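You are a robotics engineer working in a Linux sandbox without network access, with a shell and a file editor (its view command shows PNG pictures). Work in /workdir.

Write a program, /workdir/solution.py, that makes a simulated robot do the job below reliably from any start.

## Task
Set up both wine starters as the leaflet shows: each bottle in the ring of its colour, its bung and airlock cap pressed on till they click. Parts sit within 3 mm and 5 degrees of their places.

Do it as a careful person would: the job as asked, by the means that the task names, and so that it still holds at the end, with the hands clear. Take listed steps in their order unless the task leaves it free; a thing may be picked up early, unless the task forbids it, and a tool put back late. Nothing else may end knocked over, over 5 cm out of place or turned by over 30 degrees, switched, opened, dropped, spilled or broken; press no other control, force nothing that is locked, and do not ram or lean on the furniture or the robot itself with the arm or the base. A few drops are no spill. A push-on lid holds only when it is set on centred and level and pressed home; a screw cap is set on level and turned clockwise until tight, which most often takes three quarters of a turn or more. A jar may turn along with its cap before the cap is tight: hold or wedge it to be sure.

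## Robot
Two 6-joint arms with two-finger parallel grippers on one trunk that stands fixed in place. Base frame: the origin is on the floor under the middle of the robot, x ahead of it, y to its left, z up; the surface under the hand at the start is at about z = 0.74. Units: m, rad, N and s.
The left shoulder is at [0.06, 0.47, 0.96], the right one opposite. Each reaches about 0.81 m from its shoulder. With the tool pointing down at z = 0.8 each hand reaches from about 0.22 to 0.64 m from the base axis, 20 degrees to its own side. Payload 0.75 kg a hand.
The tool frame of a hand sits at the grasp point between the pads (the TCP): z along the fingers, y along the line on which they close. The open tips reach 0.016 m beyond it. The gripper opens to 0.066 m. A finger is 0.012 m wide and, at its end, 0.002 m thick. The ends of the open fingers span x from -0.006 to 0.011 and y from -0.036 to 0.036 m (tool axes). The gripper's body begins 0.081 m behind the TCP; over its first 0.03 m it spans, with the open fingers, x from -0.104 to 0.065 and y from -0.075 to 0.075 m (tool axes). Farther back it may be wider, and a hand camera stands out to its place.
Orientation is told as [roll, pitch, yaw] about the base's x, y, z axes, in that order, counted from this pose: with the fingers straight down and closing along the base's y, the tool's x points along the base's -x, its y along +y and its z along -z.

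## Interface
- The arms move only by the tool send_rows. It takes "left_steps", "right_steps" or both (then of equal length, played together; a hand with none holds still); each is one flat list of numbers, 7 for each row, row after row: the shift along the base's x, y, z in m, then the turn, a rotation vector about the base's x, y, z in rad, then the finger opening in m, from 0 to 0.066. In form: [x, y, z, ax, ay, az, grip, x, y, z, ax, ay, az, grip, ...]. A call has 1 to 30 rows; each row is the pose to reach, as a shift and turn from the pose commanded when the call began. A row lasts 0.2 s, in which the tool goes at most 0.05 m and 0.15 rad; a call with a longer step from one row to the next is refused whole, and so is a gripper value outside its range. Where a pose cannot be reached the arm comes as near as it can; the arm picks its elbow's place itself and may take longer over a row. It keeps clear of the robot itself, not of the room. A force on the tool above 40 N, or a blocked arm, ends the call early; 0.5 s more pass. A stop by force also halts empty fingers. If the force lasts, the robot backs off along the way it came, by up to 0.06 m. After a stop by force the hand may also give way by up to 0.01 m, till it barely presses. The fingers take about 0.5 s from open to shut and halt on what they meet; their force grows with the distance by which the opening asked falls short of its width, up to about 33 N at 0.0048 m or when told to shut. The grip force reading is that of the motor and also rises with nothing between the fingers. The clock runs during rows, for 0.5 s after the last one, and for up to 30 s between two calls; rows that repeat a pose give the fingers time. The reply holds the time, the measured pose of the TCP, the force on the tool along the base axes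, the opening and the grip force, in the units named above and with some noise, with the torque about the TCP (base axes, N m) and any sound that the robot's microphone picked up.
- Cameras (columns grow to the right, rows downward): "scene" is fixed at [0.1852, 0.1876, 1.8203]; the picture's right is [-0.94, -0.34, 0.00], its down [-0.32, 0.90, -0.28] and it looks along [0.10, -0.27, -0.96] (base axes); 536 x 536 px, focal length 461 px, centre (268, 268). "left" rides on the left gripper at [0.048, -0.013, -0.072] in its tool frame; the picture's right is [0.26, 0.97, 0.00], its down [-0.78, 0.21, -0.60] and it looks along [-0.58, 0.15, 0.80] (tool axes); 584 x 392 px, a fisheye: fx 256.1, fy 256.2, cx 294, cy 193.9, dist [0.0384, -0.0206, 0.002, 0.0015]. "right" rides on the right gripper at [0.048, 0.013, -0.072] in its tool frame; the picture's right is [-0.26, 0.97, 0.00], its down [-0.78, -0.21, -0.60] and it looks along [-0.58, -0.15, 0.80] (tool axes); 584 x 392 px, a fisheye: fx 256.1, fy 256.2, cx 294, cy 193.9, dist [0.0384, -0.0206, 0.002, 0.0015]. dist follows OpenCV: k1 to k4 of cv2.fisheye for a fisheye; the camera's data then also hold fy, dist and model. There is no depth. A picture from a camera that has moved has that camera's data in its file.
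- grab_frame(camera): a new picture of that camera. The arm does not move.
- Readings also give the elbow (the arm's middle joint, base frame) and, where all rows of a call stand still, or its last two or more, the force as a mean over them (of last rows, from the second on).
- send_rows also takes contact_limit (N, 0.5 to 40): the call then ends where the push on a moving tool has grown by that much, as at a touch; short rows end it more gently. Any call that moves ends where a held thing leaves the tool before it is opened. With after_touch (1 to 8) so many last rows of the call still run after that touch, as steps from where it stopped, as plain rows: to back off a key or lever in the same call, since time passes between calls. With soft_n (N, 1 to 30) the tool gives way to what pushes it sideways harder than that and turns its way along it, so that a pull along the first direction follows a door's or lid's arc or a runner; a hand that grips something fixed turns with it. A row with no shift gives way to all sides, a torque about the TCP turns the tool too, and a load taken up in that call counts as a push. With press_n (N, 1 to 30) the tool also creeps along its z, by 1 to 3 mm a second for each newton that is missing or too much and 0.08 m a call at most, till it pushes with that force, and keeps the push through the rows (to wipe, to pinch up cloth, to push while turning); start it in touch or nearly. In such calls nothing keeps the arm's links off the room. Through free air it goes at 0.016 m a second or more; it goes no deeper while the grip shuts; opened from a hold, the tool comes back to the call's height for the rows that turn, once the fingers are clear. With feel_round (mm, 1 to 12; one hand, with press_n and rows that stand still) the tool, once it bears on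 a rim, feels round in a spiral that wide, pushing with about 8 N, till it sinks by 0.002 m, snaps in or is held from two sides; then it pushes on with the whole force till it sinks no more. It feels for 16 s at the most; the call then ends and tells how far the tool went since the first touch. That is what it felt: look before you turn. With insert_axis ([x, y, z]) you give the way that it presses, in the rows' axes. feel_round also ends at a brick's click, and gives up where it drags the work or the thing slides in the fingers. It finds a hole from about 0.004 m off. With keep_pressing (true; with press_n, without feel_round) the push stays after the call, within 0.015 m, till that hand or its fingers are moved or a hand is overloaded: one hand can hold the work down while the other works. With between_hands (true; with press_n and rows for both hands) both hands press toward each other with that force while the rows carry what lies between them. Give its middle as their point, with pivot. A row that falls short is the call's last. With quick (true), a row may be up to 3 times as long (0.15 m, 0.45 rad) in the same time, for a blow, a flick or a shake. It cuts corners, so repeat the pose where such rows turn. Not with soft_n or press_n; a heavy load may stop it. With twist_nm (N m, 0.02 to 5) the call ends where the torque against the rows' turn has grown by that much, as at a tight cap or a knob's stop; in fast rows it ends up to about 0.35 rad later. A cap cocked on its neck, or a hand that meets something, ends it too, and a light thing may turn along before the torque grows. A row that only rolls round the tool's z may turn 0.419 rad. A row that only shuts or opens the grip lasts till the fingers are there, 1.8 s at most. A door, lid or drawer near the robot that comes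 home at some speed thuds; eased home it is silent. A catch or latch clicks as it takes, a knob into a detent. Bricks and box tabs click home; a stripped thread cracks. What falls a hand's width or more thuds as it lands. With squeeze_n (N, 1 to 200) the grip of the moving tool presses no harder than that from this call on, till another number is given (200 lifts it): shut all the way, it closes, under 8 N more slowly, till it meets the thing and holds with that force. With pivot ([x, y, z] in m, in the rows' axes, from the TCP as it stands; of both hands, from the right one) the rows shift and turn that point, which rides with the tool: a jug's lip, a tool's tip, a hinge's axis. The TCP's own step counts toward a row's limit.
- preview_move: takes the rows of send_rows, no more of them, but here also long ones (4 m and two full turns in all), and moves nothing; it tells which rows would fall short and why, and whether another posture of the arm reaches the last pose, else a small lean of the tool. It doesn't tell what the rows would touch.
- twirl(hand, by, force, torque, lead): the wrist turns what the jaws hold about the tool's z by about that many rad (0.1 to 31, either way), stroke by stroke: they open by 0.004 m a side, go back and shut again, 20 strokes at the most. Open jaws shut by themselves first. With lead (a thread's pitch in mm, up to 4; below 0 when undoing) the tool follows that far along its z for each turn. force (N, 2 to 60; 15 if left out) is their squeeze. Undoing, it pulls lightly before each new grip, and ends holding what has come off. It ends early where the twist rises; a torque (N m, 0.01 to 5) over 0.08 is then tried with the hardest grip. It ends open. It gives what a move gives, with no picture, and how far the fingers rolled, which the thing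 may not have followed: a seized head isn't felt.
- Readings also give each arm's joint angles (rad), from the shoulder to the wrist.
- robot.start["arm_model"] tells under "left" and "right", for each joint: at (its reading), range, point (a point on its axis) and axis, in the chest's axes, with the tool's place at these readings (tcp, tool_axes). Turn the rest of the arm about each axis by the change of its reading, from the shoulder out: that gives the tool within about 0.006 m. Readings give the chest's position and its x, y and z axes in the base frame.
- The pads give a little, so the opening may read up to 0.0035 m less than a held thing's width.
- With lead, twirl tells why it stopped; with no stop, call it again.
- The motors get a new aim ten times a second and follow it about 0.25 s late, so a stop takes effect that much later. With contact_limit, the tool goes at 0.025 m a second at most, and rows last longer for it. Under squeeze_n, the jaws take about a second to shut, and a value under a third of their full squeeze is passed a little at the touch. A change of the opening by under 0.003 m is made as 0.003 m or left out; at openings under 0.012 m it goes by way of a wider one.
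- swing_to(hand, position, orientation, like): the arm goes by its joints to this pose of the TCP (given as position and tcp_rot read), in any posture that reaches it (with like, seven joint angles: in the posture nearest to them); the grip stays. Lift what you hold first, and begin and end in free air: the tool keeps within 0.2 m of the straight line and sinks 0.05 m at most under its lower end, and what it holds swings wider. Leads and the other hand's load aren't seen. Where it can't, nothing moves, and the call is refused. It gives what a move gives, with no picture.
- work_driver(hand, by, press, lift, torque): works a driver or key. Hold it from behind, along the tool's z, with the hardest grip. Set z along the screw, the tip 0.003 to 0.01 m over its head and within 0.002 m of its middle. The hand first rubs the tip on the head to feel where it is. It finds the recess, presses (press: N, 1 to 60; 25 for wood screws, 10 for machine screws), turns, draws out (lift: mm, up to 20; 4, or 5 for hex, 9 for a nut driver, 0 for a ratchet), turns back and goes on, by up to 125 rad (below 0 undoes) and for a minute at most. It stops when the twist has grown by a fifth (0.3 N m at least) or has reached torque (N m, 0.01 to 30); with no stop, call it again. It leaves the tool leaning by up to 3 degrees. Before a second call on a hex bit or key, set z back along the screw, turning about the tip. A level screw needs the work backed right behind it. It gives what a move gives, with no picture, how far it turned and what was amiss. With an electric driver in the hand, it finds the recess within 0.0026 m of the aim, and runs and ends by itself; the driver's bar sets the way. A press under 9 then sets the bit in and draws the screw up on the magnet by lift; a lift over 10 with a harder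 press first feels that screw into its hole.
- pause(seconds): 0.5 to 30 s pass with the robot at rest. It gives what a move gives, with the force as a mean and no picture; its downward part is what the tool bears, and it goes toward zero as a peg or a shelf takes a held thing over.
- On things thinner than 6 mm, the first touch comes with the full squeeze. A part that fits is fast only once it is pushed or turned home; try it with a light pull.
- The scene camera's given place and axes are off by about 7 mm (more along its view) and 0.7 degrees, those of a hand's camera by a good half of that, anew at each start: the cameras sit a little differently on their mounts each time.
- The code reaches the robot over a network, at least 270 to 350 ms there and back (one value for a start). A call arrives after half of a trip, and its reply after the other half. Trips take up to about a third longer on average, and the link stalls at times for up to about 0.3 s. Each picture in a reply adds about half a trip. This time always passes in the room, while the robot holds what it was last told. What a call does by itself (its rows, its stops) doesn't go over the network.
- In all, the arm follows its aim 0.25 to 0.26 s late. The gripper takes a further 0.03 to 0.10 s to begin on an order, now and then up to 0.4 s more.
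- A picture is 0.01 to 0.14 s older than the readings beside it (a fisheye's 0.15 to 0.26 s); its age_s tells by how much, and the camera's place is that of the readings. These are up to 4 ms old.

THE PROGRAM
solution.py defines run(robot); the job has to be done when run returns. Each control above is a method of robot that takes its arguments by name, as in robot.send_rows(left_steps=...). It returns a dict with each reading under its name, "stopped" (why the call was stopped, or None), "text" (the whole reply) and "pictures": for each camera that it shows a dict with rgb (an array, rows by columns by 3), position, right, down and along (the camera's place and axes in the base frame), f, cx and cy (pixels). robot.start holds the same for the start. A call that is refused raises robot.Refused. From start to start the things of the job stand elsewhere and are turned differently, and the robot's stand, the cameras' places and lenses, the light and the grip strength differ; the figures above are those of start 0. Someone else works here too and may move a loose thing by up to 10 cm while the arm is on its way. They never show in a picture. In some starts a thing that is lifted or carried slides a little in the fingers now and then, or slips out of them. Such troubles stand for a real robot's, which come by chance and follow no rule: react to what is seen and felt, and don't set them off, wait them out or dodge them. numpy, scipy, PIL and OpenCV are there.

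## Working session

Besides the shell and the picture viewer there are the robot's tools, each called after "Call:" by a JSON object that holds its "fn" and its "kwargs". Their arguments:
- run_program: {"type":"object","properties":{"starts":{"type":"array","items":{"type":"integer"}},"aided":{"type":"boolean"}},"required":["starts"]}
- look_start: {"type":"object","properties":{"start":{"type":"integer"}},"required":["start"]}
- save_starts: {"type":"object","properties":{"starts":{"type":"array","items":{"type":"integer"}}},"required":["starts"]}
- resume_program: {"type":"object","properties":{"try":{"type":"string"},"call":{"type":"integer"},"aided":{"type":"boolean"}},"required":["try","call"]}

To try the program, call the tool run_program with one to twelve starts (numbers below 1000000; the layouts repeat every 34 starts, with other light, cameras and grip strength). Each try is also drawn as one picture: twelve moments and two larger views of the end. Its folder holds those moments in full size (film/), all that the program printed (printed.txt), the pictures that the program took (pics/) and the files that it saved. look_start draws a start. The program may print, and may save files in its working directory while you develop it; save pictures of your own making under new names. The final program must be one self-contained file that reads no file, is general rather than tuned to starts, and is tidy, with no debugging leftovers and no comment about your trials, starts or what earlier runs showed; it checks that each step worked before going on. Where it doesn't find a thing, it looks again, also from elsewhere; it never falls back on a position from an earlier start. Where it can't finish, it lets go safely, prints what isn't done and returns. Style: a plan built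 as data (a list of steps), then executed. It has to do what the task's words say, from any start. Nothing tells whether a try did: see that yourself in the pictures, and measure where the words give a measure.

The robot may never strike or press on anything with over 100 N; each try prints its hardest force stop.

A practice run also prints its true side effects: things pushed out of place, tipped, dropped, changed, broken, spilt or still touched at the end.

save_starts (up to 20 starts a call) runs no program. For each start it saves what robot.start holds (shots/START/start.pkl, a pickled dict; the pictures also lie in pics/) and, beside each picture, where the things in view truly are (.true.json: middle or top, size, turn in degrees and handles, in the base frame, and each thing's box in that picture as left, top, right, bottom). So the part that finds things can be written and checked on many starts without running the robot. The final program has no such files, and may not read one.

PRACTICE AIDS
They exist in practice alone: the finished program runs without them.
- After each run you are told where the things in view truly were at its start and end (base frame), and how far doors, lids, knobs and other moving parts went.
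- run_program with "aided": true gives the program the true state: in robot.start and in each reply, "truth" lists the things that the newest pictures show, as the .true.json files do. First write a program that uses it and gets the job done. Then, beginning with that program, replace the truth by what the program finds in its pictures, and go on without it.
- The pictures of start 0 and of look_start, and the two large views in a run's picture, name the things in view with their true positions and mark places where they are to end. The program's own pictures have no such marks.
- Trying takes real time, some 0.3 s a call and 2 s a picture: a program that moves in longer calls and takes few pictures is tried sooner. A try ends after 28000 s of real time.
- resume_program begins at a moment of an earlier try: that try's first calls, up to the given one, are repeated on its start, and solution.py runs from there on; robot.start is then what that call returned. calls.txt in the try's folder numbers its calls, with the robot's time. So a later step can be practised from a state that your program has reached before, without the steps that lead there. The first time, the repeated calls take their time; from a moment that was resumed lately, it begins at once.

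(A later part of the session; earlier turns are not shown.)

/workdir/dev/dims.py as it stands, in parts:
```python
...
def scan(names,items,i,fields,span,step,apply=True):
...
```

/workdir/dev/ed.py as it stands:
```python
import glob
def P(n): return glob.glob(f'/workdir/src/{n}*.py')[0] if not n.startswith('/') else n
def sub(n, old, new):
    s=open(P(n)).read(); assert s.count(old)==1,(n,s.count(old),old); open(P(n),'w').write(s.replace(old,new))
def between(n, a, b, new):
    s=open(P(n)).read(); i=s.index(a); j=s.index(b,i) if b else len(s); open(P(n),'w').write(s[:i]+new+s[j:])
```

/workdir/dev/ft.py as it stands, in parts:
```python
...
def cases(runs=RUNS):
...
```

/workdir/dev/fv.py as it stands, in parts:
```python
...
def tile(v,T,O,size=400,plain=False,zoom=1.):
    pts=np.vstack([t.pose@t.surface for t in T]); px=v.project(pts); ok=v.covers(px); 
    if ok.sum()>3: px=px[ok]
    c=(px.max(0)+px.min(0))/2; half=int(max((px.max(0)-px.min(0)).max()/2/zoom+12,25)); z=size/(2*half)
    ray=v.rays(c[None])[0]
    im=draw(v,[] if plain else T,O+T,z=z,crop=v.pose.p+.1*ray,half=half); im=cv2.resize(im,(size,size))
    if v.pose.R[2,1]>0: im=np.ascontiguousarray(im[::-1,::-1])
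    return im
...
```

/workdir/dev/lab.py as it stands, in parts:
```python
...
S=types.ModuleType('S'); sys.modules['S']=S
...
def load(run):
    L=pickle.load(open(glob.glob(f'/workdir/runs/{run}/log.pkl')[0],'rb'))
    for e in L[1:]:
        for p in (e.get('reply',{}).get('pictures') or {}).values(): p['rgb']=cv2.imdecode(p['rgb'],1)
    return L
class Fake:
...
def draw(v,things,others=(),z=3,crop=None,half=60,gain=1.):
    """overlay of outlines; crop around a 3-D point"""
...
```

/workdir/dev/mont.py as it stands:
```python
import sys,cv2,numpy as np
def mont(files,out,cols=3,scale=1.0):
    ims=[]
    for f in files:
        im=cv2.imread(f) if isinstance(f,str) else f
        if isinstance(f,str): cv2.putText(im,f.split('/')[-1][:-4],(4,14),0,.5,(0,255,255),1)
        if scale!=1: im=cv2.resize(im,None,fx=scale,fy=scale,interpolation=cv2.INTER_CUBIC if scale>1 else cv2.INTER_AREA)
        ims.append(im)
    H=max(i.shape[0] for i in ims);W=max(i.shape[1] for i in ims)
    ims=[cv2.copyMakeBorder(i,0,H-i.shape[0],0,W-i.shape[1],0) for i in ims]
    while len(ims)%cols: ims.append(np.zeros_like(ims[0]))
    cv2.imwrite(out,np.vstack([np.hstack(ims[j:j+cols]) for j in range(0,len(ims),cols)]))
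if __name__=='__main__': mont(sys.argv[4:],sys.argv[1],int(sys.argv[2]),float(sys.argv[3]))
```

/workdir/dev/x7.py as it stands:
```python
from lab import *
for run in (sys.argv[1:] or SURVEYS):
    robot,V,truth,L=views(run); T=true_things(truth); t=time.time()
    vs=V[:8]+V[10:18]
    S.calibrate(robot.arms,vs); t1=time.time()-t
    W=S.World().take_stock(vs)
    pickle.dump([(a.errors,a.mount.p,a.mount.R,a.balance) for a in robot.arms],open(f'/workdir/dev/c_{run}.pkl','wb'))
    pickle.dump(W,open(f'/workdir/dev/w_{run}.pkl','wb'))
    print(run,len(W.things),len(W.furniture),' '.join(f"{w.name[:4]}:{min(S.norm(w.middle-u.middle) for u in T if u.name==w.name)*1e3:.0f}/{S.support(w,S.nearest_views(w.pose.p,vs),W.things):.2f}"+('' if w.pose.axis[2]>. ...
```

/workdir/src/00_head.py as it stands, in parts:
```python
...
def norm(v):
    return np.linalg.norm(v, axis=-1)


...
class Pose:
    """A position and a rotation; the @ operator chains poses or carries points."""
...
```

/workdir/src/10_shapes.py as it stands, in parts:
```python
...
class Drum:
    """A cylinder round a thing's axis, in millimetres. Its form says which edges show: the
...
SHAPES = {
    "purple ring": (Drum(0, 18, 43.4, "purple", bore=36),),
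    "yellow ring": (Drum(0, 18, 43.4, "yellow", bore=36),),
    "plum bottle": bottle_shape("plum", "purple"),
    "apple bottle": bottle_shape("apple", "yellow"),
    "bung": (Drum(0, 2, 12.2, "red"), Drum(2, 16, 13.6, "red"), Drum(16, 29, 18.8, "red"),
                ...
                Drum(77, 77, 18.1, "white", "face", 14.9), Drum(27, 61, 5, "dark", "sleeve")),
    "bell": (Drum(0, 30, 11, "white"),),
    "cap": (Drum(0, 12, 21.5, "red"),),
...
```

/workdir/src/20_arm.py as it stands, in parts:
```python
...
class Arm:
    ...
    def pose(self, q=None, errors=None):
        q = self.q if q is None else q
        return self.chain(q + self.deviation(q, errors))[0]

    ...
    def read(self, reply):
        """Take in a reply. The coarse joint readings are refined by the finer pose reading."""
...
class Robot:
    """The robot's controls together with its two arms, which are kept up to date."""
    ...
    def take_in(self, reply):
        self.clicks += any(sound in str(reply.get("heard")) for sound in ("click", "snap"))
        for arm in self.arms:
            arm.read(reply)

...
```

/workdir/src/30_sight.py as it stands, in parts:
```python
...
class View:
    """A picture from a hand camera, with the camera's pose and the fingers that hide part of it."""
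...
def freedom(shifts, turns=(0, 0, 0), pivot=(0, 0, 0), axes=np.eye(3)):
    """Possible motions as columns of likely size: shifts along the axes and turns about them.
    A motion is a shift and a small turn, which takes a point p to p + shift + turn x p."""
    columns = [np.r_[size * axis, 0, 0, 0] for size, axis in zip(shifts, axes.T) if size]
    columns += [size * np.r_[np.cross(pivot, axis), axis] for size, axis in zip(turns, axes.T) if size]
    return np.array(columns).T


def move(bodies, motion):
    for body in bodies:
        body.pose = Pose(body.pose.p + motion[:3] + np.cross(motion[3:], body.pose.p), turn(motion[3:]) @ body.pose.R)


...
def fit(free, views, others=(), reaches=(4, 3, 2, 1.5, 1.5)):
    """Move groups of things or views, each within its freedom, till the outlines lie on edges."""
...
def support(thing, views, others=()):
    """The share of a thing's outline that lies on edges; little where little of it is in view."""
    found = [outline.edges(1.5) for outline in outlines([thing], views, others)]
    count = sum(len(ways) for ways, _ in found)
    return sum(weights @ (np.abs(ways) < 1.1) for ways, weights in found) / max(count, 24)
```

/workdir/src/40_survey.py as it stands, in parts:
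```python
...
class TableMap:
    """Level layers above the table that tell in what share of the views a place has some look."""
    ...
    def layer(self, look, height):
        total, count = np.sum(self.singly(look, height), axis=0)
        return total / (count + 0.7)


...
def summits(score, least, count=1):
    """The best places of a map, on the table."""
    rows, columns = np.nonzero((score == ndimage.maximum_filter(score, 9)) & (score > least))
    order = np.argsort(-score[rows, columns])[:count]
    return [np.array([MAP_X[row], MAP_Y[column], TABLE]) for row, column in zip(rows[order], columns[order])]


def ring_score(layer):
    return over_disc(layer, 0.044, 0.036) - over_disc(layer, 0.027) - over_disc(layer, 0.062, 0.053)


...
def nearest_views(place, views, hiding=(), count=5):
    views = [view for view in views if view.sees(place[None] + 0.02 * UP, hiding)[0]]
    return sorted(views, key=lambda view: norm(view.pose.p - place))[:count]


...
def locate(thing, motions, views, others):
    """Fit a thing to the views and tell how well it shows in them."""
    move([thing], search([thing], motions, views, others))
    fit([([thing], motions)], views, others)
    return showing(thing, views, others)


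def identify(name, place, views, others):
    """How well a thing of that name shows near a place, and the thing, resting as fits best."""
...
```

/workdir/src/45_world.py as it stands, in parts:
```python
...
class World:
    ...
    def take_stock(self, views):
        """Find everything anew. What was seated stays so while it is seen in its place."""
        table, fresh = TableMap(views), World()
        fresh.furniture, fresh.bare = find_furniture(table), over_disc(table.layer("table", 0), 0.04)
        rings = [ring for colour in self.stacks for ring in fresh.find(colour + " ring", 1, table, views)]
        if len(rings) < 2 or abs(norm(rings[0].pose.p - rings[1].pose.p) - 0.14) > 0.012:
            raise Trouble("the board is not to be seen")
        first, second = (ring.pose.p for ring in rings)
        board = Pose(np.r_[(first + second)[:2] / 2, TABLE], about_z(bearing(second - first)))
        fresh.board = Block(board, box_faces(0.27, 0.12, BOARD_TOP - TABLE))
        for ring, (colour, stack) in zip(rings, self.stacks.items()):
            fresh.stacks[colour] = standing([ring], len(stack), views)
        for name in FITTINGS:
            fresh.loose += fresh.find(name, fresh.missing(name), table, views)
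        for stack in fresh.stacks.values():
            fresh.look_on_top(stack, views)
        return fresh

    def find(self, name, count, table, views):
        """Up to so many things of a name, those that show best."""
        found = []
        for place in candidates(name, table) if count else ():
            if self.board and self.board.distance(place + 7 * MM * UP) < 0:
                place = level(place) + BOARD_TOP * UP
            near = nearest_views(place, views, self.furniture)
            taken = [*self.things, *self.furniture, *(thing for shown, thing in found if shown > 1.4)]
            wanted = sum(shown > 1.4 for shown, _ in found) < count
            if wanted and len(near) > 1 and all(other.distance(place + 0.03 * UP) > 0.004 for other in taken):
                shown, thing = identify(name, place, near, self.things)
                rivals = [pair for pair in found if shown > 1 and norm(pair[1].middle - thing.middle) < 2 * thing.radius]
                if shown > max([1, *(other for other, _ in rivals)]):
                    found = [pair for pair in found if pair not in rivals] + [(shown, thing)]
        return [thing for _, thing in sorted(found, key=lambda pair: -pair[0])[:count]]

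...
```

Call:
{"fn": "run_program", "kwargs": {"starts": [2], "aided": true}}

```text
start 2: the program ran to its end; ended at 1438 s after 795 calls; force stops 0; side effects: none; picture: runs/018_start2/film.png
truly, at the start (base frame, m): bottle board middle [0.45, -0.039, 0.756], turned -90.0 degrees; plum starter bottle middle [0.576, -0.048, 0.819], turned -46.0 degrees; airlock middle [0.384, -0.244, 0.779], turned -25.0 degrees; airlock bell middle [0.295, -0.277, 0.755], turned -5.0 degrees; apple starter bottle middle [0.414, 0.367, 0.819], turned -13.0 degrees; airlock middle [0.236, -0.252, 0.779], turned 113.0 degrees; airlock bell middle [0.277, -0.144, 0.755], turned 39.0 degrees; bored bung middle [0.603, 0.137, 0.754], turned -8.0 degrees; airlock cap middle [0.396, -0.359, 0.746], turned 20.0 degrees; bored bung middle [0.29, 0.129, 0.754], turned 67.0 degrees; airlock cap middle [0.41, -0.446, 0.746], turned 136.0 degrees; drilled block middle [0.485, -0.325, 0.754], turned -90.0 degrees
truly, at the end (base frame, m): bottle board middle [0.449, -0.038, 0.756], turned -90.0 degrees; plum starter bottle middle [0.452, 0.032, 0.833], turned -36.0 degrees; airlock middle [0.453, 0.032, 0.94], turned -94.0 degrees; airlock bell middle [0.295, -0.277, 0.755], turned -5.0 degrees; apple starter bottle middle [0.452, -0.108, 0.833], turned 47.0 degrees; airlock middle [0.452, -0.108, 0.94], turned 23.0 degrees; airlock bell middle [0.445, 0.158, 0.755], turned 39.0 degrees; bored bung middle [0.452, 0.032, 0.911], turned 2.0 degrees; airlock cap middle [0.396, -0.359, 0.746], turned 20.0 degrees; bored bung middle [0.452, -0.108, 0.911], turned 26.0 degrees; airlock cap middle [0.41, -0.446, 0.746], turned 136.0 degrees; drilled block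 middle [0.485, -0.325, 0.754], turned -90.0 degrees
Trouble with the bell at the purple ring: the bell and the airlock do not show as they should
Trouble with the bell at the purple ring: the board is not to be seen
Trouble with the bell at the purple ring: the bell is not where it was
Trouble with the bell at the purple ring: the board is not to be seen
Trouble with the bell at the purple ring: the board is not to be seen
Trouble with the bell at the purple ring: the bell is not where it was
Trouble with the bell at the purple ring: the board is not to be seen
Trouble with the bell at the purple ring: the board is not to be seen
Trouble with the bell at the purple ring: the board is not to be seen
Not done: bell at the purple ring; bell at the yellow ring; cap at the purple ring; cap at the yellow ring
```

```bash
cd /workdir; grep -v 'before\|step miss' runs/018_start2/trace.txt | awk '/PICK airlock/{f=1} f' | cut -c1-230 | head -150
```

```text
[267 464s] PICK airlock right cost 0.3 pitch 35 [ 381.4 -242.3  739.5]
[271 472s]     fit 36 airlock:1.4
[271 472s]   found [ 380.3 -240.3  736.9] tilt2.1
[274 476s]     fit 37 airlock:1.3
[274 476s]   found [ 381.2 -240.8  738.4] tilt1.6
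[277 480s]     fit 38 airlock:1.2
[277 480s]   found [ 381.7 -242.   740.6] tilt1.4
[283 489s]     fit 39 airlock:1.4
[283 489s]   hold pad-on-part h56.3 r0.4 tilt2.1 gap34.2
[286 494s]     fit 40 airlock:1.3
[286 494s]   hold pad-on-part h56.3 r0.6 tilt1.6 gap34.2
[286 494s]   seat
[289 507s]   watch
[290 512s]   approach
[293 513s]     fit 41 airlock:1.2/1.3 plum bottle:0.0/2.3 bung:1.5/1.7
[293 513s]   measure [-0.2  0.2 51. ] ang1.1 pad-on-part h55.9 r0.1 tilt1.0 gap34.2 seat tilt0.2 offset [ 0.9 -1.   6.5]
[297 518s]     fit 42 airlock:1.2/1.5 plum bottle:0.0/2.3 bung:1.5/1.6
[297 518s]   measure [ 0.3  0.1 44. ] ang0.9 pad-on-part h55.9 r0.2 tilt1.0 gap34.2 seat tilt0.3 offset [ 0.8 -1.7  6.1]
[297 518s]   enter
[298 520s]       step [ 2.2  0.3 36.3] ang0.6 load 0 fz 2 gap 34.2
[299 522s]       step [ 0.3  0.7 34.9] ang0.7 load 0 fz 2 gap 34.2
[302 523s]     fit 43 airlock:1.3/1.6 plum bottle:0.7/2.3 bung:1.6/1.6
[302 523s]   measure [ 0.   0.6 34.5] ang0.6 pad-on-part h55.9 r0.3 tilt1.0 gap34.2 seat tilt0.6 offset [ 1.2 -2.   6.5]
[303 526s]       step [-0.1  0.4 32.7] ang0.6 load 0 fz 4 gap 34.2
[304 527s]       step [ 0.2 -0.5 24.8] ang1.0 load 0 fz 1 gap 34.2
[304 527s]   finish
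[304 527s]   press
[305 528s]       step [ 0.5 -0.1 21.6] ang1.0 load 0 fz 4 gap 34.2
[306 529s]       step [ 0.6  0.5 19.6] ang0.9 load 0 fz 5 gap 34.2
[307 531s]       step [ 0.5  0.  16.1] ang1.3 load 0 fz 2 gap 34.2
[308 532s]       step [ 0.2 -0.1 12.8] ang1.3 load 0 fz 4 gap 34.2
[309 533s]       step [ 0.1  0.  10.2] ang1.3 load 0 fz 0 gap 34.2
[310 534s]       step [-0.1  0.1  8.6] ang1.4 load 0 fz 4 gap 34.2
[311 536s]       step [0.2 0.7 7.8] ang1.3 load 0 fz 6 gap 34.2
[312 537s]       step [-0.1  0.6  5.7] ang1.5 load -3 fz 9 gap 34.5
[313 538s]       step [-0.1  0.6  5.3] ang1.4 load -3 fz 5 gap 34.5
[314 540s]       step [-0.7 -0.5  4.3] ang1.6 load -6 fz 4 gap 34.5
[315 541s]       step [-0.8 -0.5  4.3] ang1.6 load -6 fz 6 gap 34.5
[315 541s]   let_go
[321 548s]     fit 44 airlock:1.9/0.8 plum bottle:2.1/2.5 bung:0.8/2.0
[321 548s]   home? airlock [0.6 0.7 0.7] tilt0.3
[321 548s]   accept
[322 554s]   choose
[322 554s]   move cost 0.5 seats
[322 554s] PICK airlock right cost 0.3 pitch 27 [ 234.  -250.6  739.1]
[326 563s]     fit 45 airlock:1.8
[326 563s]   found [ 233.1 -249.5  738.3] tilt0.9
[329 567s]     fit 46 airlock:1.6
[329 567s]   found [ 233.3 -249.4  739.1] tilt0.6
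[332 571s]     fit 47 airlock:1.3
[332 571s]   found [ 233.9 -249.8  740.5] tilt0.7
[337 578s]     fit 48 airlock:1.3
[337 578s]   hold pad-on-part h56.4 r0.9 tilt1.8 gap34.8
[340 583s]     fit 49 airlock:1.4
[340 583s]   hold pad-on-part h56.5 r1.0 tilt2.1 gap34.8
[340 583s]   seat
[344 598s]   watch
[345 603s]   approach
[348 605s]     fit 50 airlock:1.3/0.2 apple bottle:1.8/2.6 bung:1.7/1.8
[348 605s]   measure [ 1.5  0.5 45.9] ang1.6 pad-on-part h57.7 r0.5 tilt1.5 gap34.8 seat tilt0.4 offset [-0.8  2.7  2.4]
[352 609s]     fit 51 airlock:1.4/0.3 apple bottle:1.8/2.6 bung:1.8/1.8
[352 609s]   measure [-1.   0.7 41.4] ang1.1 pad-on-part h57.6 r0.3 tilt0.9 gap34.8 seat tilt0.4 offset [-0.7  2.6  2.5]
[352 609s]   enter
[353 612s]       step [ 0.6  0.3 34.6] ang1.3 load 0 fz 3 gap 34.8
[356 613s]     fit 52 airlock:1.4/0.4 apple bottle:2.0/2.6 bung:1.6/1.8
[356 613s]   measure [-0.2 -0.4 35.7] ang1.3 pad-on-part h57.5 r0.3 tilt1.2 gap34.8 seat tilt0.2 offset [0.6 1.  1.2]
[357 616s]       step [ 1.1  0.8 34. ] ang1.0 load 0 fz 4 gap 34.8
[358 617s]       step [ 0.4 -0.1 32.6] ang1.2 load 0 fz -1 gap 34.8
[359 618s]       step [ 0.6  0.5 31.1] ang1.0 load 0 fz 3 gap 34.8
[360 620s]       step [-0.4 -0.3 27.7] ang1.1 load 0 fz 4 gap 34.8
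[361 621s]       step [-0.3 -0.9 24.9] ang1.4 load 0 fz 4 gap 34.8
[361 621s]   finish
[361 621s]   press
[362 622s]       step [ 0.3 -0.4 22.1] ang1.3 load 0 fz 4 gap 34.8
[363 623s]       step [ 0.9 -0.2 19.2] ang1.3 load 0 fz 5 gap 34.8
[364 624s]       step [ 0.1  0.1 14.7] ang1.8 load 0 fz 4 gap 34.5
[365 626s]       step [ 0.2  0.7 11. ] ang1.7 load 0 fz 4 gap 34.5
[366 627s]       step [-0.2  0.4  6.6] ang2.0 load 0 fz 5 gap 34.5
[367 628s]       step [ 0.2 -0.2  5.3] ang1.9 load 0 fz 3 gap 34.5
[368 630s]       step [-0.1  0.4  3.6] ang1.8 load 0 fz 1 gap 34.5
[369 631s]       step [-0.2  0.3  3.6] ang1.8 load 0 fz -2 gap 34.5
[370 632s]       step [-0.2  0.2  3.7] ang1.3 load -3 fz 2 gap 34.5
[371 633s]       step [-0.3 -0.1  3.7] ang1.2 load -6 fz 6 gap 34.5
[371 633s]   let_go
[377 641s]     fit 53 airlock:1.6/1.0 apple bottle:2.1/2.6 bung:0.8/1.9
[377 641s]   home? airlock [0.5 0.2 0.8] tilt0.8
[377 641s]   accept
[378 648s]   choose
[378 648s]   move cost 0.2 seats
[378 648s] PICK bell left cost 0.2 pitch 35 [ 274.6 -141.5  740.1]
[384 663s]     fit 54 bell:1.8
[384 663s]   found [ 275.2 -145.4  735.1] tilt0.5
[387 668s]     fit 55 bell:1.4
[387 668s]   found [ 275.4 -145.5  735. ] tilt0.8
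[390 672s]     fit 56 bell:1.1
[390 672s]   found [ 275.3 -144.9  735.8] tilt0.9
[398 683s]     fit 57 bell:1.4
[398 683s]   hold pad-on-part h21.6 r1.6 tilt5.2 gap22.0
[401 688s]     fit 58 bell:1.6
[401 688s]   hold pad-on-part h21.5 r1.2 tilt4.3 gap22.0
[401 688s]   seat
[403 696s]   watch
[404 701s]   approach
[407 702s]     fit 59 bell:0.7/0.0 plum bottle:0.0/2.3 bung:0.1/1.4 airlock:1.5/1.7
[407 702s] TROUBLE in measure : the bell and the airlock do not show as they should
[407 702s] survey
[407 702s]   withdraw
[408 708s]   put_away
[408 708s]   set_down
[412 722s]       step [  -5.   129.2 -152.6] ang1.0 load 0 fz 5 gap 22.0
[412 722s]   press
[413 723s]       step [ 0.5 -0.1  2.9] ang0.3 load 0 fz 3 gap 22.0
[414 724s]       step [ 0.6 -0.4  0.5] ang0.4 load 0 fz 6 gap 22.0
[415 726s]       step [ 1.6 -2.1  0.1] ang0.2 load 0 fz 7 gap 22.0
[415 726s]   let_go
[419 738s]   tour
[466 822s] TROUBLE in survey : the board is not to be seen
[466 822s] survey
[466 822s]   withdraw
[466 822s]   tour
[516 913s] stock purple ring[449,35,755] plum bottle[450,33,753] bung[448,34,895] airlock[448,34,900] yellow ring[450,-106,755] apple bottle[449,-105,752] bung[448,-105,894] airlock[448,-105,899] bell[441,161,740] bell[293,-274,73
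[516 913s]   choose
[516 913s]   move cost 0.6 seats
[516 913s] PICK bell left cost 0.4 pitch 35 [440.5 160.9 740.1]
[520 926s]     fit 60 bell:1.7
[520 926s]   found [441.4 157.2 737.4] tilt0.4
[523 930s]     fit 61 bell:1.2
[523 930s]   found [441.6 156.9 738.1] tilt0.9
[526 934s]     fit 62 bell:0.9
[526 934s] TROUBLE in find_again : the bell is not where it was
[526 934s] survey
[526 934s]   withdraw
[528 943s]   tour
[569 1015s] TROUBLE in survey : the board is not to be seen
[569 1015s] survey
[569 1015s]   withdraw
[569 1015s]   tour
[610 1090s] TROUBLE in survey : the board is not to be seen
[610 1090s] survey
[610 1090s]   withdraw
[610 1090s]   tour
[651 1164s] stock purple ring[449,34,753] plum bottle[449,33,753] bung[448,34,895] airlock[448,34,900] yellow ring[449,-106,754] apple bottle[449,-104,752] bung[449,-105,894] airlock[449,-105,899] bell[441,161,740] bell[293,-274,7
[651 1164s]   choose
[651 1164s]   move cost 0.7 seats
[651 1164s] PICK bell left cost 0.5 pitch 35 [440.6 160.9 739.5]
[655 1179s]     fit 63 bell:1.5
[655 1179s]   found [441.2 157.  737.1] tilt0.5
[658 1183s]     fit 64 bell:1.3
[658 1183s]   found [441.3 156.9 737.8] tilt0.3
[661 1187s]     fit 65 bell:0.9
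```

```bash
cd /workdir/dev && python3 fv.py 018_start2 54p 56p 56 58p 58 59p 59 62p 62 60p
```

```text
(no output)
```

View /workdir/v/m.png

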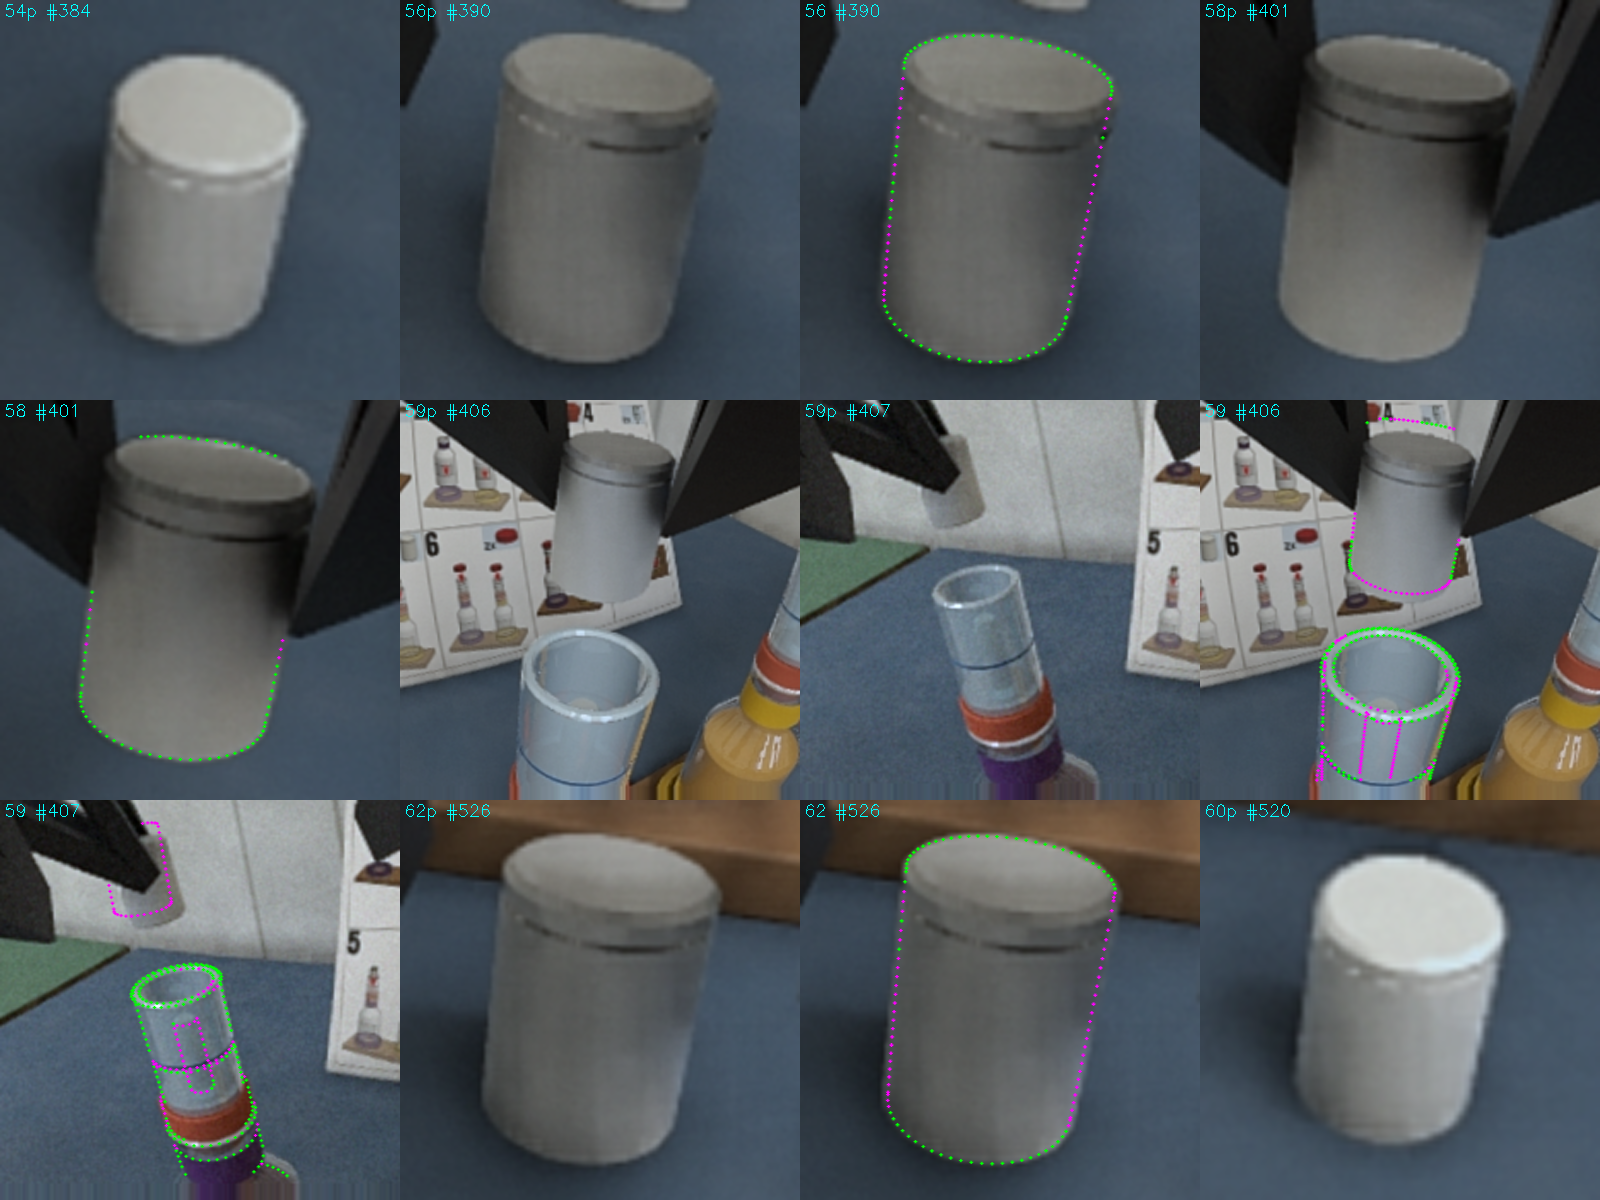

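```bash
cd /workdir/dev && python3 - <<'EOF'
import json
for t in json.load(open('/workdir/shots/2/pics/000_scene.true.json'))['things']: print(t['name'],t['size'])
EOF
cat > sv.py <<'EOF'
"""recorded tours: tours(run) -> robot, list of (views, truth)"""
from lab import *
def tours(run):
    L=pickle.load(open(glob.glob(f'/workdir/runs/{run}*/log.pkl')[0],'rb')); robot=S.Robot(Fake(L)); out=[]
    cal=[e['calibration'] for e in L if 'calibration' in e]
    if cal:
        for a,(e,p,R,b) in zip(robot.arms,cal[0]): a.errors=e; a.mount=S.Pose(p,R); a.balance=b
    import re
    txt=open(glob.glob(f'/workdir/runs/{run}*/trace.txt')[0]).read().splitlines(); marks=[(int(re.match(r'\[(\d+)',l).group(1)),l) for l in txt if l.startswith('[')]
    spans=[(a[0],next(b[0] for b in marks[k+1:] if '!!' not in b[1])) for k,a in enumerate(marks) if a[1].endswith(' tour')]
    out=[[] for _ in spans]
    for i,e in enumerate(L):
        r=e.get('reply') or {}
        if 'left_position' in r: robot.take_in(r)
        for k,(a,b) in enumerate(spans):
            if a<i<=b and e['name']=='grab_frame':
                c=e['kw']['camera']; p=r['pictures'][c]; p['rgb']=cv2.imdecode(p['rgb'],1); v=S.View(p,robot.arms[c=='right']); v.index=i; v.truth=r.get('truth'); v.raw=p['rgb']; out[k].append(v)
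    return robot,out
if __name__=='__main__':
    robot,TT=tours(sys.argv[1])
    for V in TT[1:]:
        table=S.TableMap(V); print(len(V))
        for c in('purple','yellow'):
            sc=S.ring_score(table.layer(c,.027)); P=S.summits(sc,.05,3)
            for p in P:
                p=p+.014*S.UP; near=S.nearest_views(p,V); s,t=S.identify(c+' ring',p,near,[])
                print('  ',c,p*1e3,round(float(sc[np.argmin(abs(S.MAP_X-p[0])),np.argmin(abs(S.MAP_Y-p[1]))]),2),round(s,2),t and t.pose.p*1e3)
    V=TT[1]; table=S.TableMap(V)
    ims=[cv2.resize(np.uint8(np.clip(x,0,1)*255)[::-1,::-1],None,fx=1.6,fy=1.6) for c in('purple','yellow') for x in(table.layer(c,.027),S.ring_score(table.layer(c,.027))*2)]
    top=np.vstack([np.hstack(ims[:2]),np.hstack(ims[2:])]); p=np.array([.45,-.04,.8]); near=S.nearest_views(p,V)[:4]
    row=np.hstack([cv2.resize(draw(v,[],z=1.5,crop=p,half=110),(top.shape[1]//4,)*2) for v in near])
    cv2.imwrite('/workdir/v/m.png',np.vstack([cv2.cvtColor(top,cv2.COLOR_GRAY2BGR)[:,:row.shape[1]],row]))
EOF
python3 sv.py 018_start2
```

```text
bottle board [0.27, 0.12, 0.032]
plum starter bottle [0.068, 0.068, 0.158]
airlock [0.035, 0.035, 0.078]
airlock bell [0.022, 0.022, 0.03]
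apple starter bottle [0.068, 0.068, 0.158]
airlock [0.035, 0.035, 0.078]
airlock bell [0.022, 0.022, 0.03]
bored bung [0.039, 0.037, 0.029]
airlock cap [0.043, 0.043, 0.012]
bored bung [0.039, 0.037, 0.029]
airlock cap [0.043, 0.043, 0.012]
drilled block [0.12, 0.056, 0.028]
15
   purple [449.  34. 754.] 0.37 1.1 [448.86  33.77 754.15]
   purple [377.  34. 754.] 0.08 0.24 [370.43  37.95 754.77]
   yellow [ 449. -104.  754.] 0.29 0.83 [ 449.44 -105.61  755.85]
   yellow [ 377. -125.  754.] 0.06 0.19 [ 375.21 -131.26  754.19]
16
   purple [449.  34. 754.] 0.39 1.1 [449.04  34.66 754.68]
   purple [377.  37. 754.] 0.09 0.21 [370.01  34.1  754.98]
   yellow [ 449. -104.  754.] 0.33 1.02 [ 449.72 -105.56  754.78]
   yellow [ 374. -110.  754.] 0.06 0.24 [ 371.69 -119.76  754.93]
13
   purple [449.  34. 754.] 0.35 1.04 [448.85  33.91 754.92]
   purple [377.  34. 754.] 0.08 0.16 [372.9   23.97 754.57]
   yellow [ 449. -104.  754.] 0.25 0.81 [ 449.42 -105.64  754.91]
13
   purple [449.  34. 754.] 0.37 1.15 [449.13  34.25 753.08]
   purple [377.  37. 754.] 0.08 0.14 [372.92  43.61 753.56]
   yellow [ 449. -104.  754.] 0.25 0.92 [ 449.56 -105.6   754.02]
   yellow [374. -98. 754.] 0.05 0.15 [375.93 -87.64 753.12]
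13
   purple [449.  34. 754.] 0.41 1.12 [449.22  34.42 752.93]
   purple [374.  37. 754.] 0.09 0.17 [371.02  35.07 754.16]
   purple [491.  94. 754.] 0.05 0.17 [491.83  98.99 752.21]
   yellow [ 449. -104.  754.] 0.32 1.05 [ 449.47 -105.51  754.14]
   yellow [ 374. -110.  754.] 0.06 0.21 [ 371.78 -118.91  754.7 ]
14
   purple [449.  34. 754.] 0.39 1.22 [448.93  34.02 753.4 ]
   purple [377.  46. 754.] 0.09 0.12 [378.17  52.62 753.79]
   yellow [ 449. -104.  754.] 0.28 0.96 [ 450.02 -105.25  754.73]
   yellow [ 374. -107.  754.] 0.05 0.25 [ 370.78 -105.69  754.36]
16
   purple [449.  34. 754.] 0.38 1.16 [449.17  34.06 753.85]
   purple [374.  40. 754.] 0.08 0.16 [370.8   32.45 754.36]
   yellow [ 449. -104.  754.] 0.27 0.93 [ 449.85 -105.61  754.35]
   yellow [ 377. -125.  754.] 0.06 0.17 [ 376.29 -131.98  753.98]
12
   purple [449.  34. 754.] 0.4 1.14 [449.18  34.47 753.96]
   purple [377.  40. 754.] 0.09 0.12 [375.4   44.82 752.91]
   yellow [ 449. -104.  754.] 0.28 0.91 [ 449.88 -105.13  754.13]
   yellow [ 374. -101.  754.] 0.06 0.21 [ 372.27 -109.81  754.44]
```

View /workdir/v/m.png

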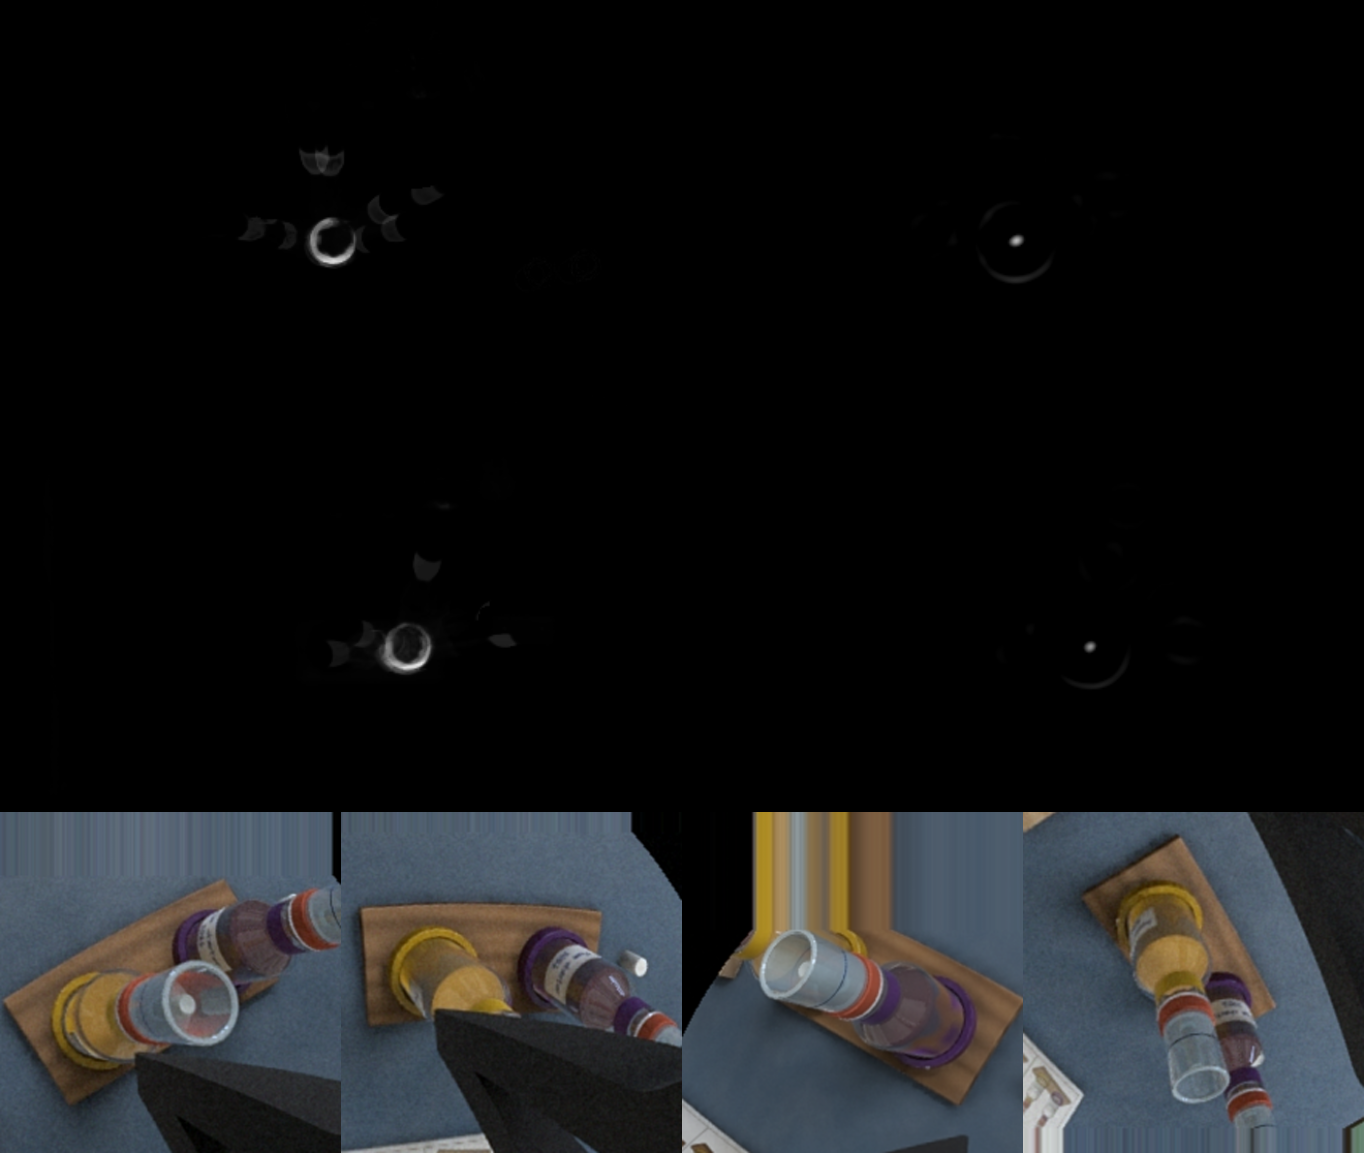

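```bash
cd /workdir/dev && cat > /tmp/e.py <<'EOF'
import sys; sys.path.insert(0,'/workdir/dev')
from ed import *
sub('45','''fresh.find(colour + " ring", 1, table, views)]''','''fresh.find(colour + " ring", 1, table, views, 0.55)]''')
sub('45','def find(self, name, count, table, views):','def find(self, name, count, table, views, least=1):')
sub('45','if shown > 1 and norm(pair[1]','if thing and norm(pair[1]')
sub('45','max([1, *(other','max([least, *(other')
sub('10','''"bell": (Drum(0, 30, 11, "white"),),''','''"bell": (Drum(0, 27, 11, "pale"), Drum(27, 29.6, 11.3, "pale"), Drum(26.2, 27, 11, "dark", "sleeve")),''')
EOF
python3 /tmp/e.py; cat > dims3.py <<'EOF'
from ft import *
from dims import scan
C=[c for c in cases(['018_start2']) if c[3].name=='bell' and c[2]==0]
for r,i,k,t,O,v in C:
    if t.pose.p[2]<.745: S.move([t],np.r_[(t.pose.p-v.pose.p)*((.739-t.pose.p[2])/(t.pose.p-v.pose.p)[2]),0,0,0])
for rnd in range(4):
    I=[]
    for r,i,k,t,O,v in C:
        M=S.freedom([.002]*3,[.02,.02,0],t.middle); S.locate(t,M,[v],O) if not rnd else S.fit([([t],M)],[v],O)
        if S.support(t,[v],O)>.3: I.append((t,v,O))
    print(len(I),[(round(t.pose.p[2]*1e3,1),round(S.support(t,[v],O),2)) for t,v,O in I])
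    for i,f in((0,['radius']),(1,['radius']),(1,['top']),(2,['top','bottom']),(2,['radius'])):
        scan(['bell'],I,i,f,1,.25)
print(S.SHAPES['bell'])
ims=[tile(v,[t],O) for t,v,O in I[:8]]
cv2.imwrite('/workdir/v/m.png',np.vstack([np.hstack(ims[:4]),np.hstack(ims[4:8])]))
EOF
python3 dims3.py | cut -c1-300
```

```text
12 [(np.float64(736.1), np.float64(0.72)), (np.float64(735.5), np.float64(0.7)), (np.float64(736.2), np.float64(0.49)), (np.float64(739.4), np.float64(0.57)), (np.float64(777.5), np.float64(0.78)), (np.float64(1007.4), np.float64(0.57)), (np.float64(737.4), np.float64(0.71)), (np.float64(738.1), np.
   bell 0 ['radius'] d 0.38 -> 11.38 [0.11 0.17 0.25 0.34 0.42 0.47 0.47 0.42 0.33]
   bell 1 ['radius'] d -0.02 -> 11.28 [0.52 0.6  0.66 0.71 0.72 0.7  0.65 0.57 0.49]
   bell 1 ['top'] d 0.11 -> 29.71 [0.41 0.5  0.58 0.67 0.72 0.72 0.67 0.56 0.45]
   bell 2 ['top', 'bottom'] d 0.1 -> 27.1 [-0.05 -0.03  0.02  0.08  0.12  0.12  0.08  0.04  0.02]
   bell 2 ['radius'] d -0.08 -> 10.92 [0.05 0.08 0.11 0.12 0.12 0.11 0.08 0.05 0.01]
12 [(np.float64(734.2), np.float64(0.84)), (np.float64(734.6), np.float64(0.76)), (np.float64(735.8), np.float64(0.65)), (np.float64(739.4), np.float64(0.49)), (np.float64(777.1), np.float64(0.88)), (np.float64(1007.1), np.float64(0.55)), (np.float64(736.7), np.float64(0.81)), (np.float64(737.2), np
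   bell 0 ['radius'] d 0.21 -> 11.59 [0.15 0.2  0.29 0.39 0.47 0.49 0.45 0.37 0.27]
   bell 1 ['radius'] d 0.09 -> 11.37 [0.5  0.59 0.65 0.7  0.73 0.73 0.68 0.62 0.53]
   bell 1 ['top'] d 0.06 -> 29.77 [0.42 0.5  0.6  0.69 0.74 0.72 0.65 0.54 0.43]
   bell 2 ['top', 'bottom'] d -0.01 -> 27.09 [-0.02  0.01  0.06  0.12  0.14  0.11  0.06  0.   -0.02]
   bell 2 ['radius'] d 0.02 -> 10.94 [0.03 0.07 0.1  0.13 0.14 0.13 0.1  0.06 0.02]
12 [(np.float64(733.2), np.float64(0.82)), (np.float64(734.0), np.float64(0.77)), (np.float64(735.5), np.float64(0.66)), (np.float64(739.0), np.float64(0.48)), (np.float64(776.9), np.float64(0.88)), (np.float64(1007.0), np.float64(0.58)), (np.float64(736.0), np.float64(0.79)), (np.float64(736.7), np
   bell 0 ['radius'] d 0.12 -> 11.71 [0.15 0.22 0.32 0.43 0.49 0.49 0.43 0.34 0.24]
   bell 1 ['radius'] d 0.07 -> 11.44 [0.52 0.6  0.67 0.7  0.74 0.73 0.68 0.62 0.53]
   bell 1 ['top'] d 0.05 -> 29.82 [0.41 0.5  0.61 0.7  0.74 0.72 0.65 0.54 0.43]
   bell 2 ['top', 'bottom'] d -0.02 -> 27.07 [-0.01  0.02  0.07  0.11  0.13  0.11  0.05 -0.01 -0.04]
   bell 2 ['radius'] d 0.04 -> 10.98 [0.03 0.07 0.1  0.12 0.13 0.13 0.11 0.07 0.03]
12 [(np.float64(732.5), np.float64(0.82)), (np.float64(733.6), np.float64(0.77)), (np.float64(735.4), np.float64(0.66)), (np.float64(738.8), np.float64(0.49)), (np.float64(776.7), np.float64(0.88)), (np.float64(1006.9), np.float64(0.57)), (np.float64(735.6), np.float64(0.8)), (np.float64(736.3), np.
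   bell 0 ['radius'] d 0.07 -> 11.78 [0.16 0.23 0.34 0.44 0.49 0.48 0.42 0.32 0.23]
   bell 1 ['radius'] d 0.06 -> 11.5 [0.53 0.61 0.68 0.71 0.74 0.73 0.67 0.61 0.53]
   bell 1 ['top'] d 0.04 -> 29.86 [0.41 0.51 0.62 0.7  0.74 0.72 0.65 0.53 0.43]
   bell 2 ['top', 'bottom'] d -0.01 -> 27.06 [-0.    0.02  0.06  0.11  0.13  0.1   0.05 -0.01 -0.04]
   bell 2 ['radius'] d 0.05 -> 11.03 [0.03 0.06 0.09 0.12 0.13 0.12 0.11 0.07 0.04]
(Drum(bottom=0, top=27, radius=np.float64(11.78), colour='pale', form='solid', bore=0.0), Drum(bottom=27, top=np.float64(29.86), radius=np.float64(11.5), colour='pale', form='solid', bore=0.0), Drum(bottom=np.float64(26.26), top=np.float64(27.06), radius=np.float64(11.03), colour='dark', form='sleev
```

View /workdir/v/m.png

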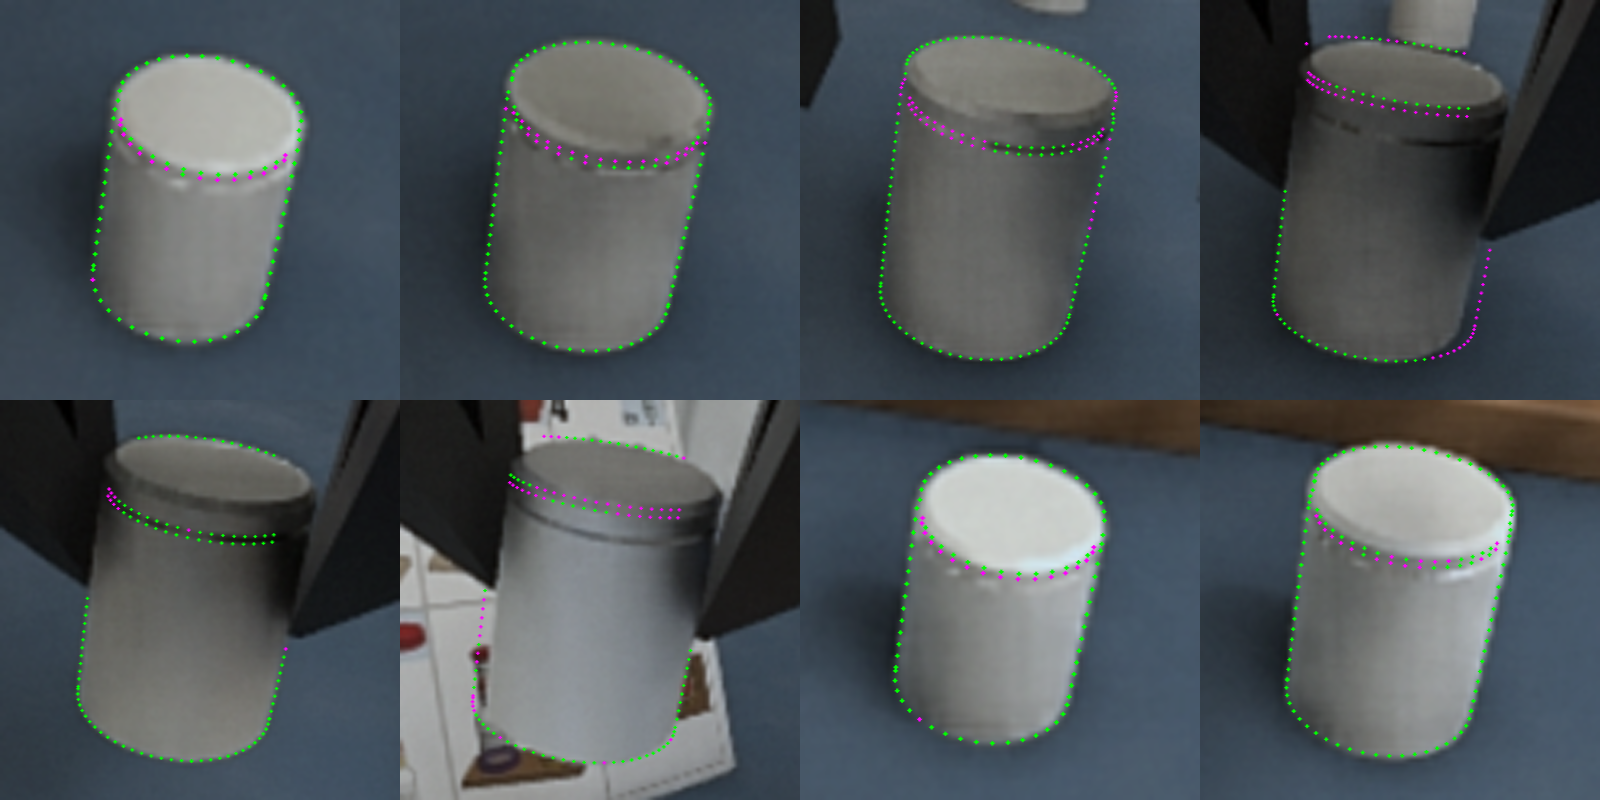

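```bash
cd /workdir/dev && cat > /tmp/e.py <<'EOF'
import sys; sys.path.insert(0,'/workdir/dev')
from ed import *
between('10','    "bell": (','    "cap":','''    "bell": (Drum(0.8, 29.1, 11, "pale"),),
''')
sub('/workdir/dev/dims3.py',"((0,['radius']),(1,['radius']),(1,['top']),(2,['top','bottom']),(2,['radius']))","((0,['top']),(0,['bottom']))")
sub('/workdir/dev/dims3.py',"[(round(t.pose.p[2]*1e3,1),round(S.support(t,[v],O),2)) for t,v,O in I]","np.array([(t.pose.p[2]*1e3,S.support(t,[v],O)) for t,v,O in I]).T")
EOF
python3 /tmp/e.py; python3 dims3.py | cut -c1-300; python3 x7.py 013_start6 013_start20 012_start3 | cut -c1-260
```

```text
12 [[ 738.7   737.87  737.78  738.52  779.03 1007.67  740.12  740.63  740.77  740.09  740.46  740.71]
 [   0.99    0.95    0.82    0.85    0.9     0.73    0.97    0.98    0.88    0.97    0.99    0.86]]
   bell 0 ['top'] d 0.07 -> 29.17 [0.46 0.48 0.51 0.54 0.56 0.55 0.54 0.51 0.48]
   bell 0 ['bottom'] d -0.07 -> 0.73 [0.51 0.53 0.55 0.56 0.56 0.55 0.54 0.51 0.49]
12 [[ 738.53  737.62  737.55  738.18  778.78 1007.43  740.22  740.61  740.58  740.09  740.35  740.46]
 [   0.99    0.95    0.82    0.86    0.91    0.78    0.97    0.98    0.88    0.97    0.99    0.86]]
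   bell 0 ['top'] d 0.08 -> 29.25 [0.46 0.48 0.51 0.54 0.56 0.56 0.54 0.51 0.48]
   bell 0 ['bottom'] d -0.11 -> 0.62 [0.51 0.53 0.55 0.56 0.56 0.55 0.53 0.51 0.49]
12 [[ 738.3   737.34  737.32  737.91  778.56 1006.99  740.15  740.37  740.39  739.93  740.11  740.24]
 [   0.99    0.95    0.83    0.89    0.93    0.84    0.97    0.98    0.88    0.97    0.99    0.85]]
   bell 0 ['top'] d 0.11 -> 29.36 [0.45 0.48 0.51 0.54 0.56 0.56 0.54 0.51 0.48]
   bell 0 ['bottom'] d -0.13 -> 0.49 [0.51 0.53 0.55 0.56 0.56 0.55 0.53 0.51 0.5 ]
12 [[ 737.94  737.01  737.04  737.64  778.31 1006.62  739.92  740.03  740.12  739.64  739.75  739.99]
 [   0.99    0.97    0.83    0.86    0.93    0.85    0.97    0.98    0.87    0.97    0.99    0.81]]
   bell 0 ['top'] d 0.14 -> 29.5 [0.44 0.47 0.5  0.53 0.55 0.55 0.54 0.51 0.48]
   bell 0 ['bottom'] d -0.14 -> 0.35 [0.51 0.53 0.55 0.56 0.56 0.54 0.53 0.51 0.49]
(Drum(bottom=np.float64(0.35), top=np.float64(29.5), radius=11, colour='pale', form='solid', bore=0.0),)
013_start6 12 2 purp:8/0.96 yell:5/0.84 plum:8/0.76 appl:7/0.64 bung:6/0.95 bung:6/0.91 airl:7/0.65 airl:10/0.60 bell:3/0.83 bell:5/0.87 cap:7/0.98 cap:3/0.91 3.3 12.8
013_start20 12 2 purp:2/0.94 yell:3/0.89 plum:3/0.67 appl:3/0.63 bung:2/0.98 bung:2/0.94 airl:2/0.76 airl:3/0.69 bell:2/0.90 bell:2/0.81 cap:3/0.99 cap:3/0.96 3.3 10.2
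012_start3 12 2 purp:5/0.92 yell:6/0.88 plum:5/0.80 appl:4/0.71 bung:6/0.94 bung:5/0.93 airl:5/0.65 airl:4/0.58 bell:4/0.95 bell:5/0.90 cap:3/1.00 cap:5/0.90 3.8 9.8
```

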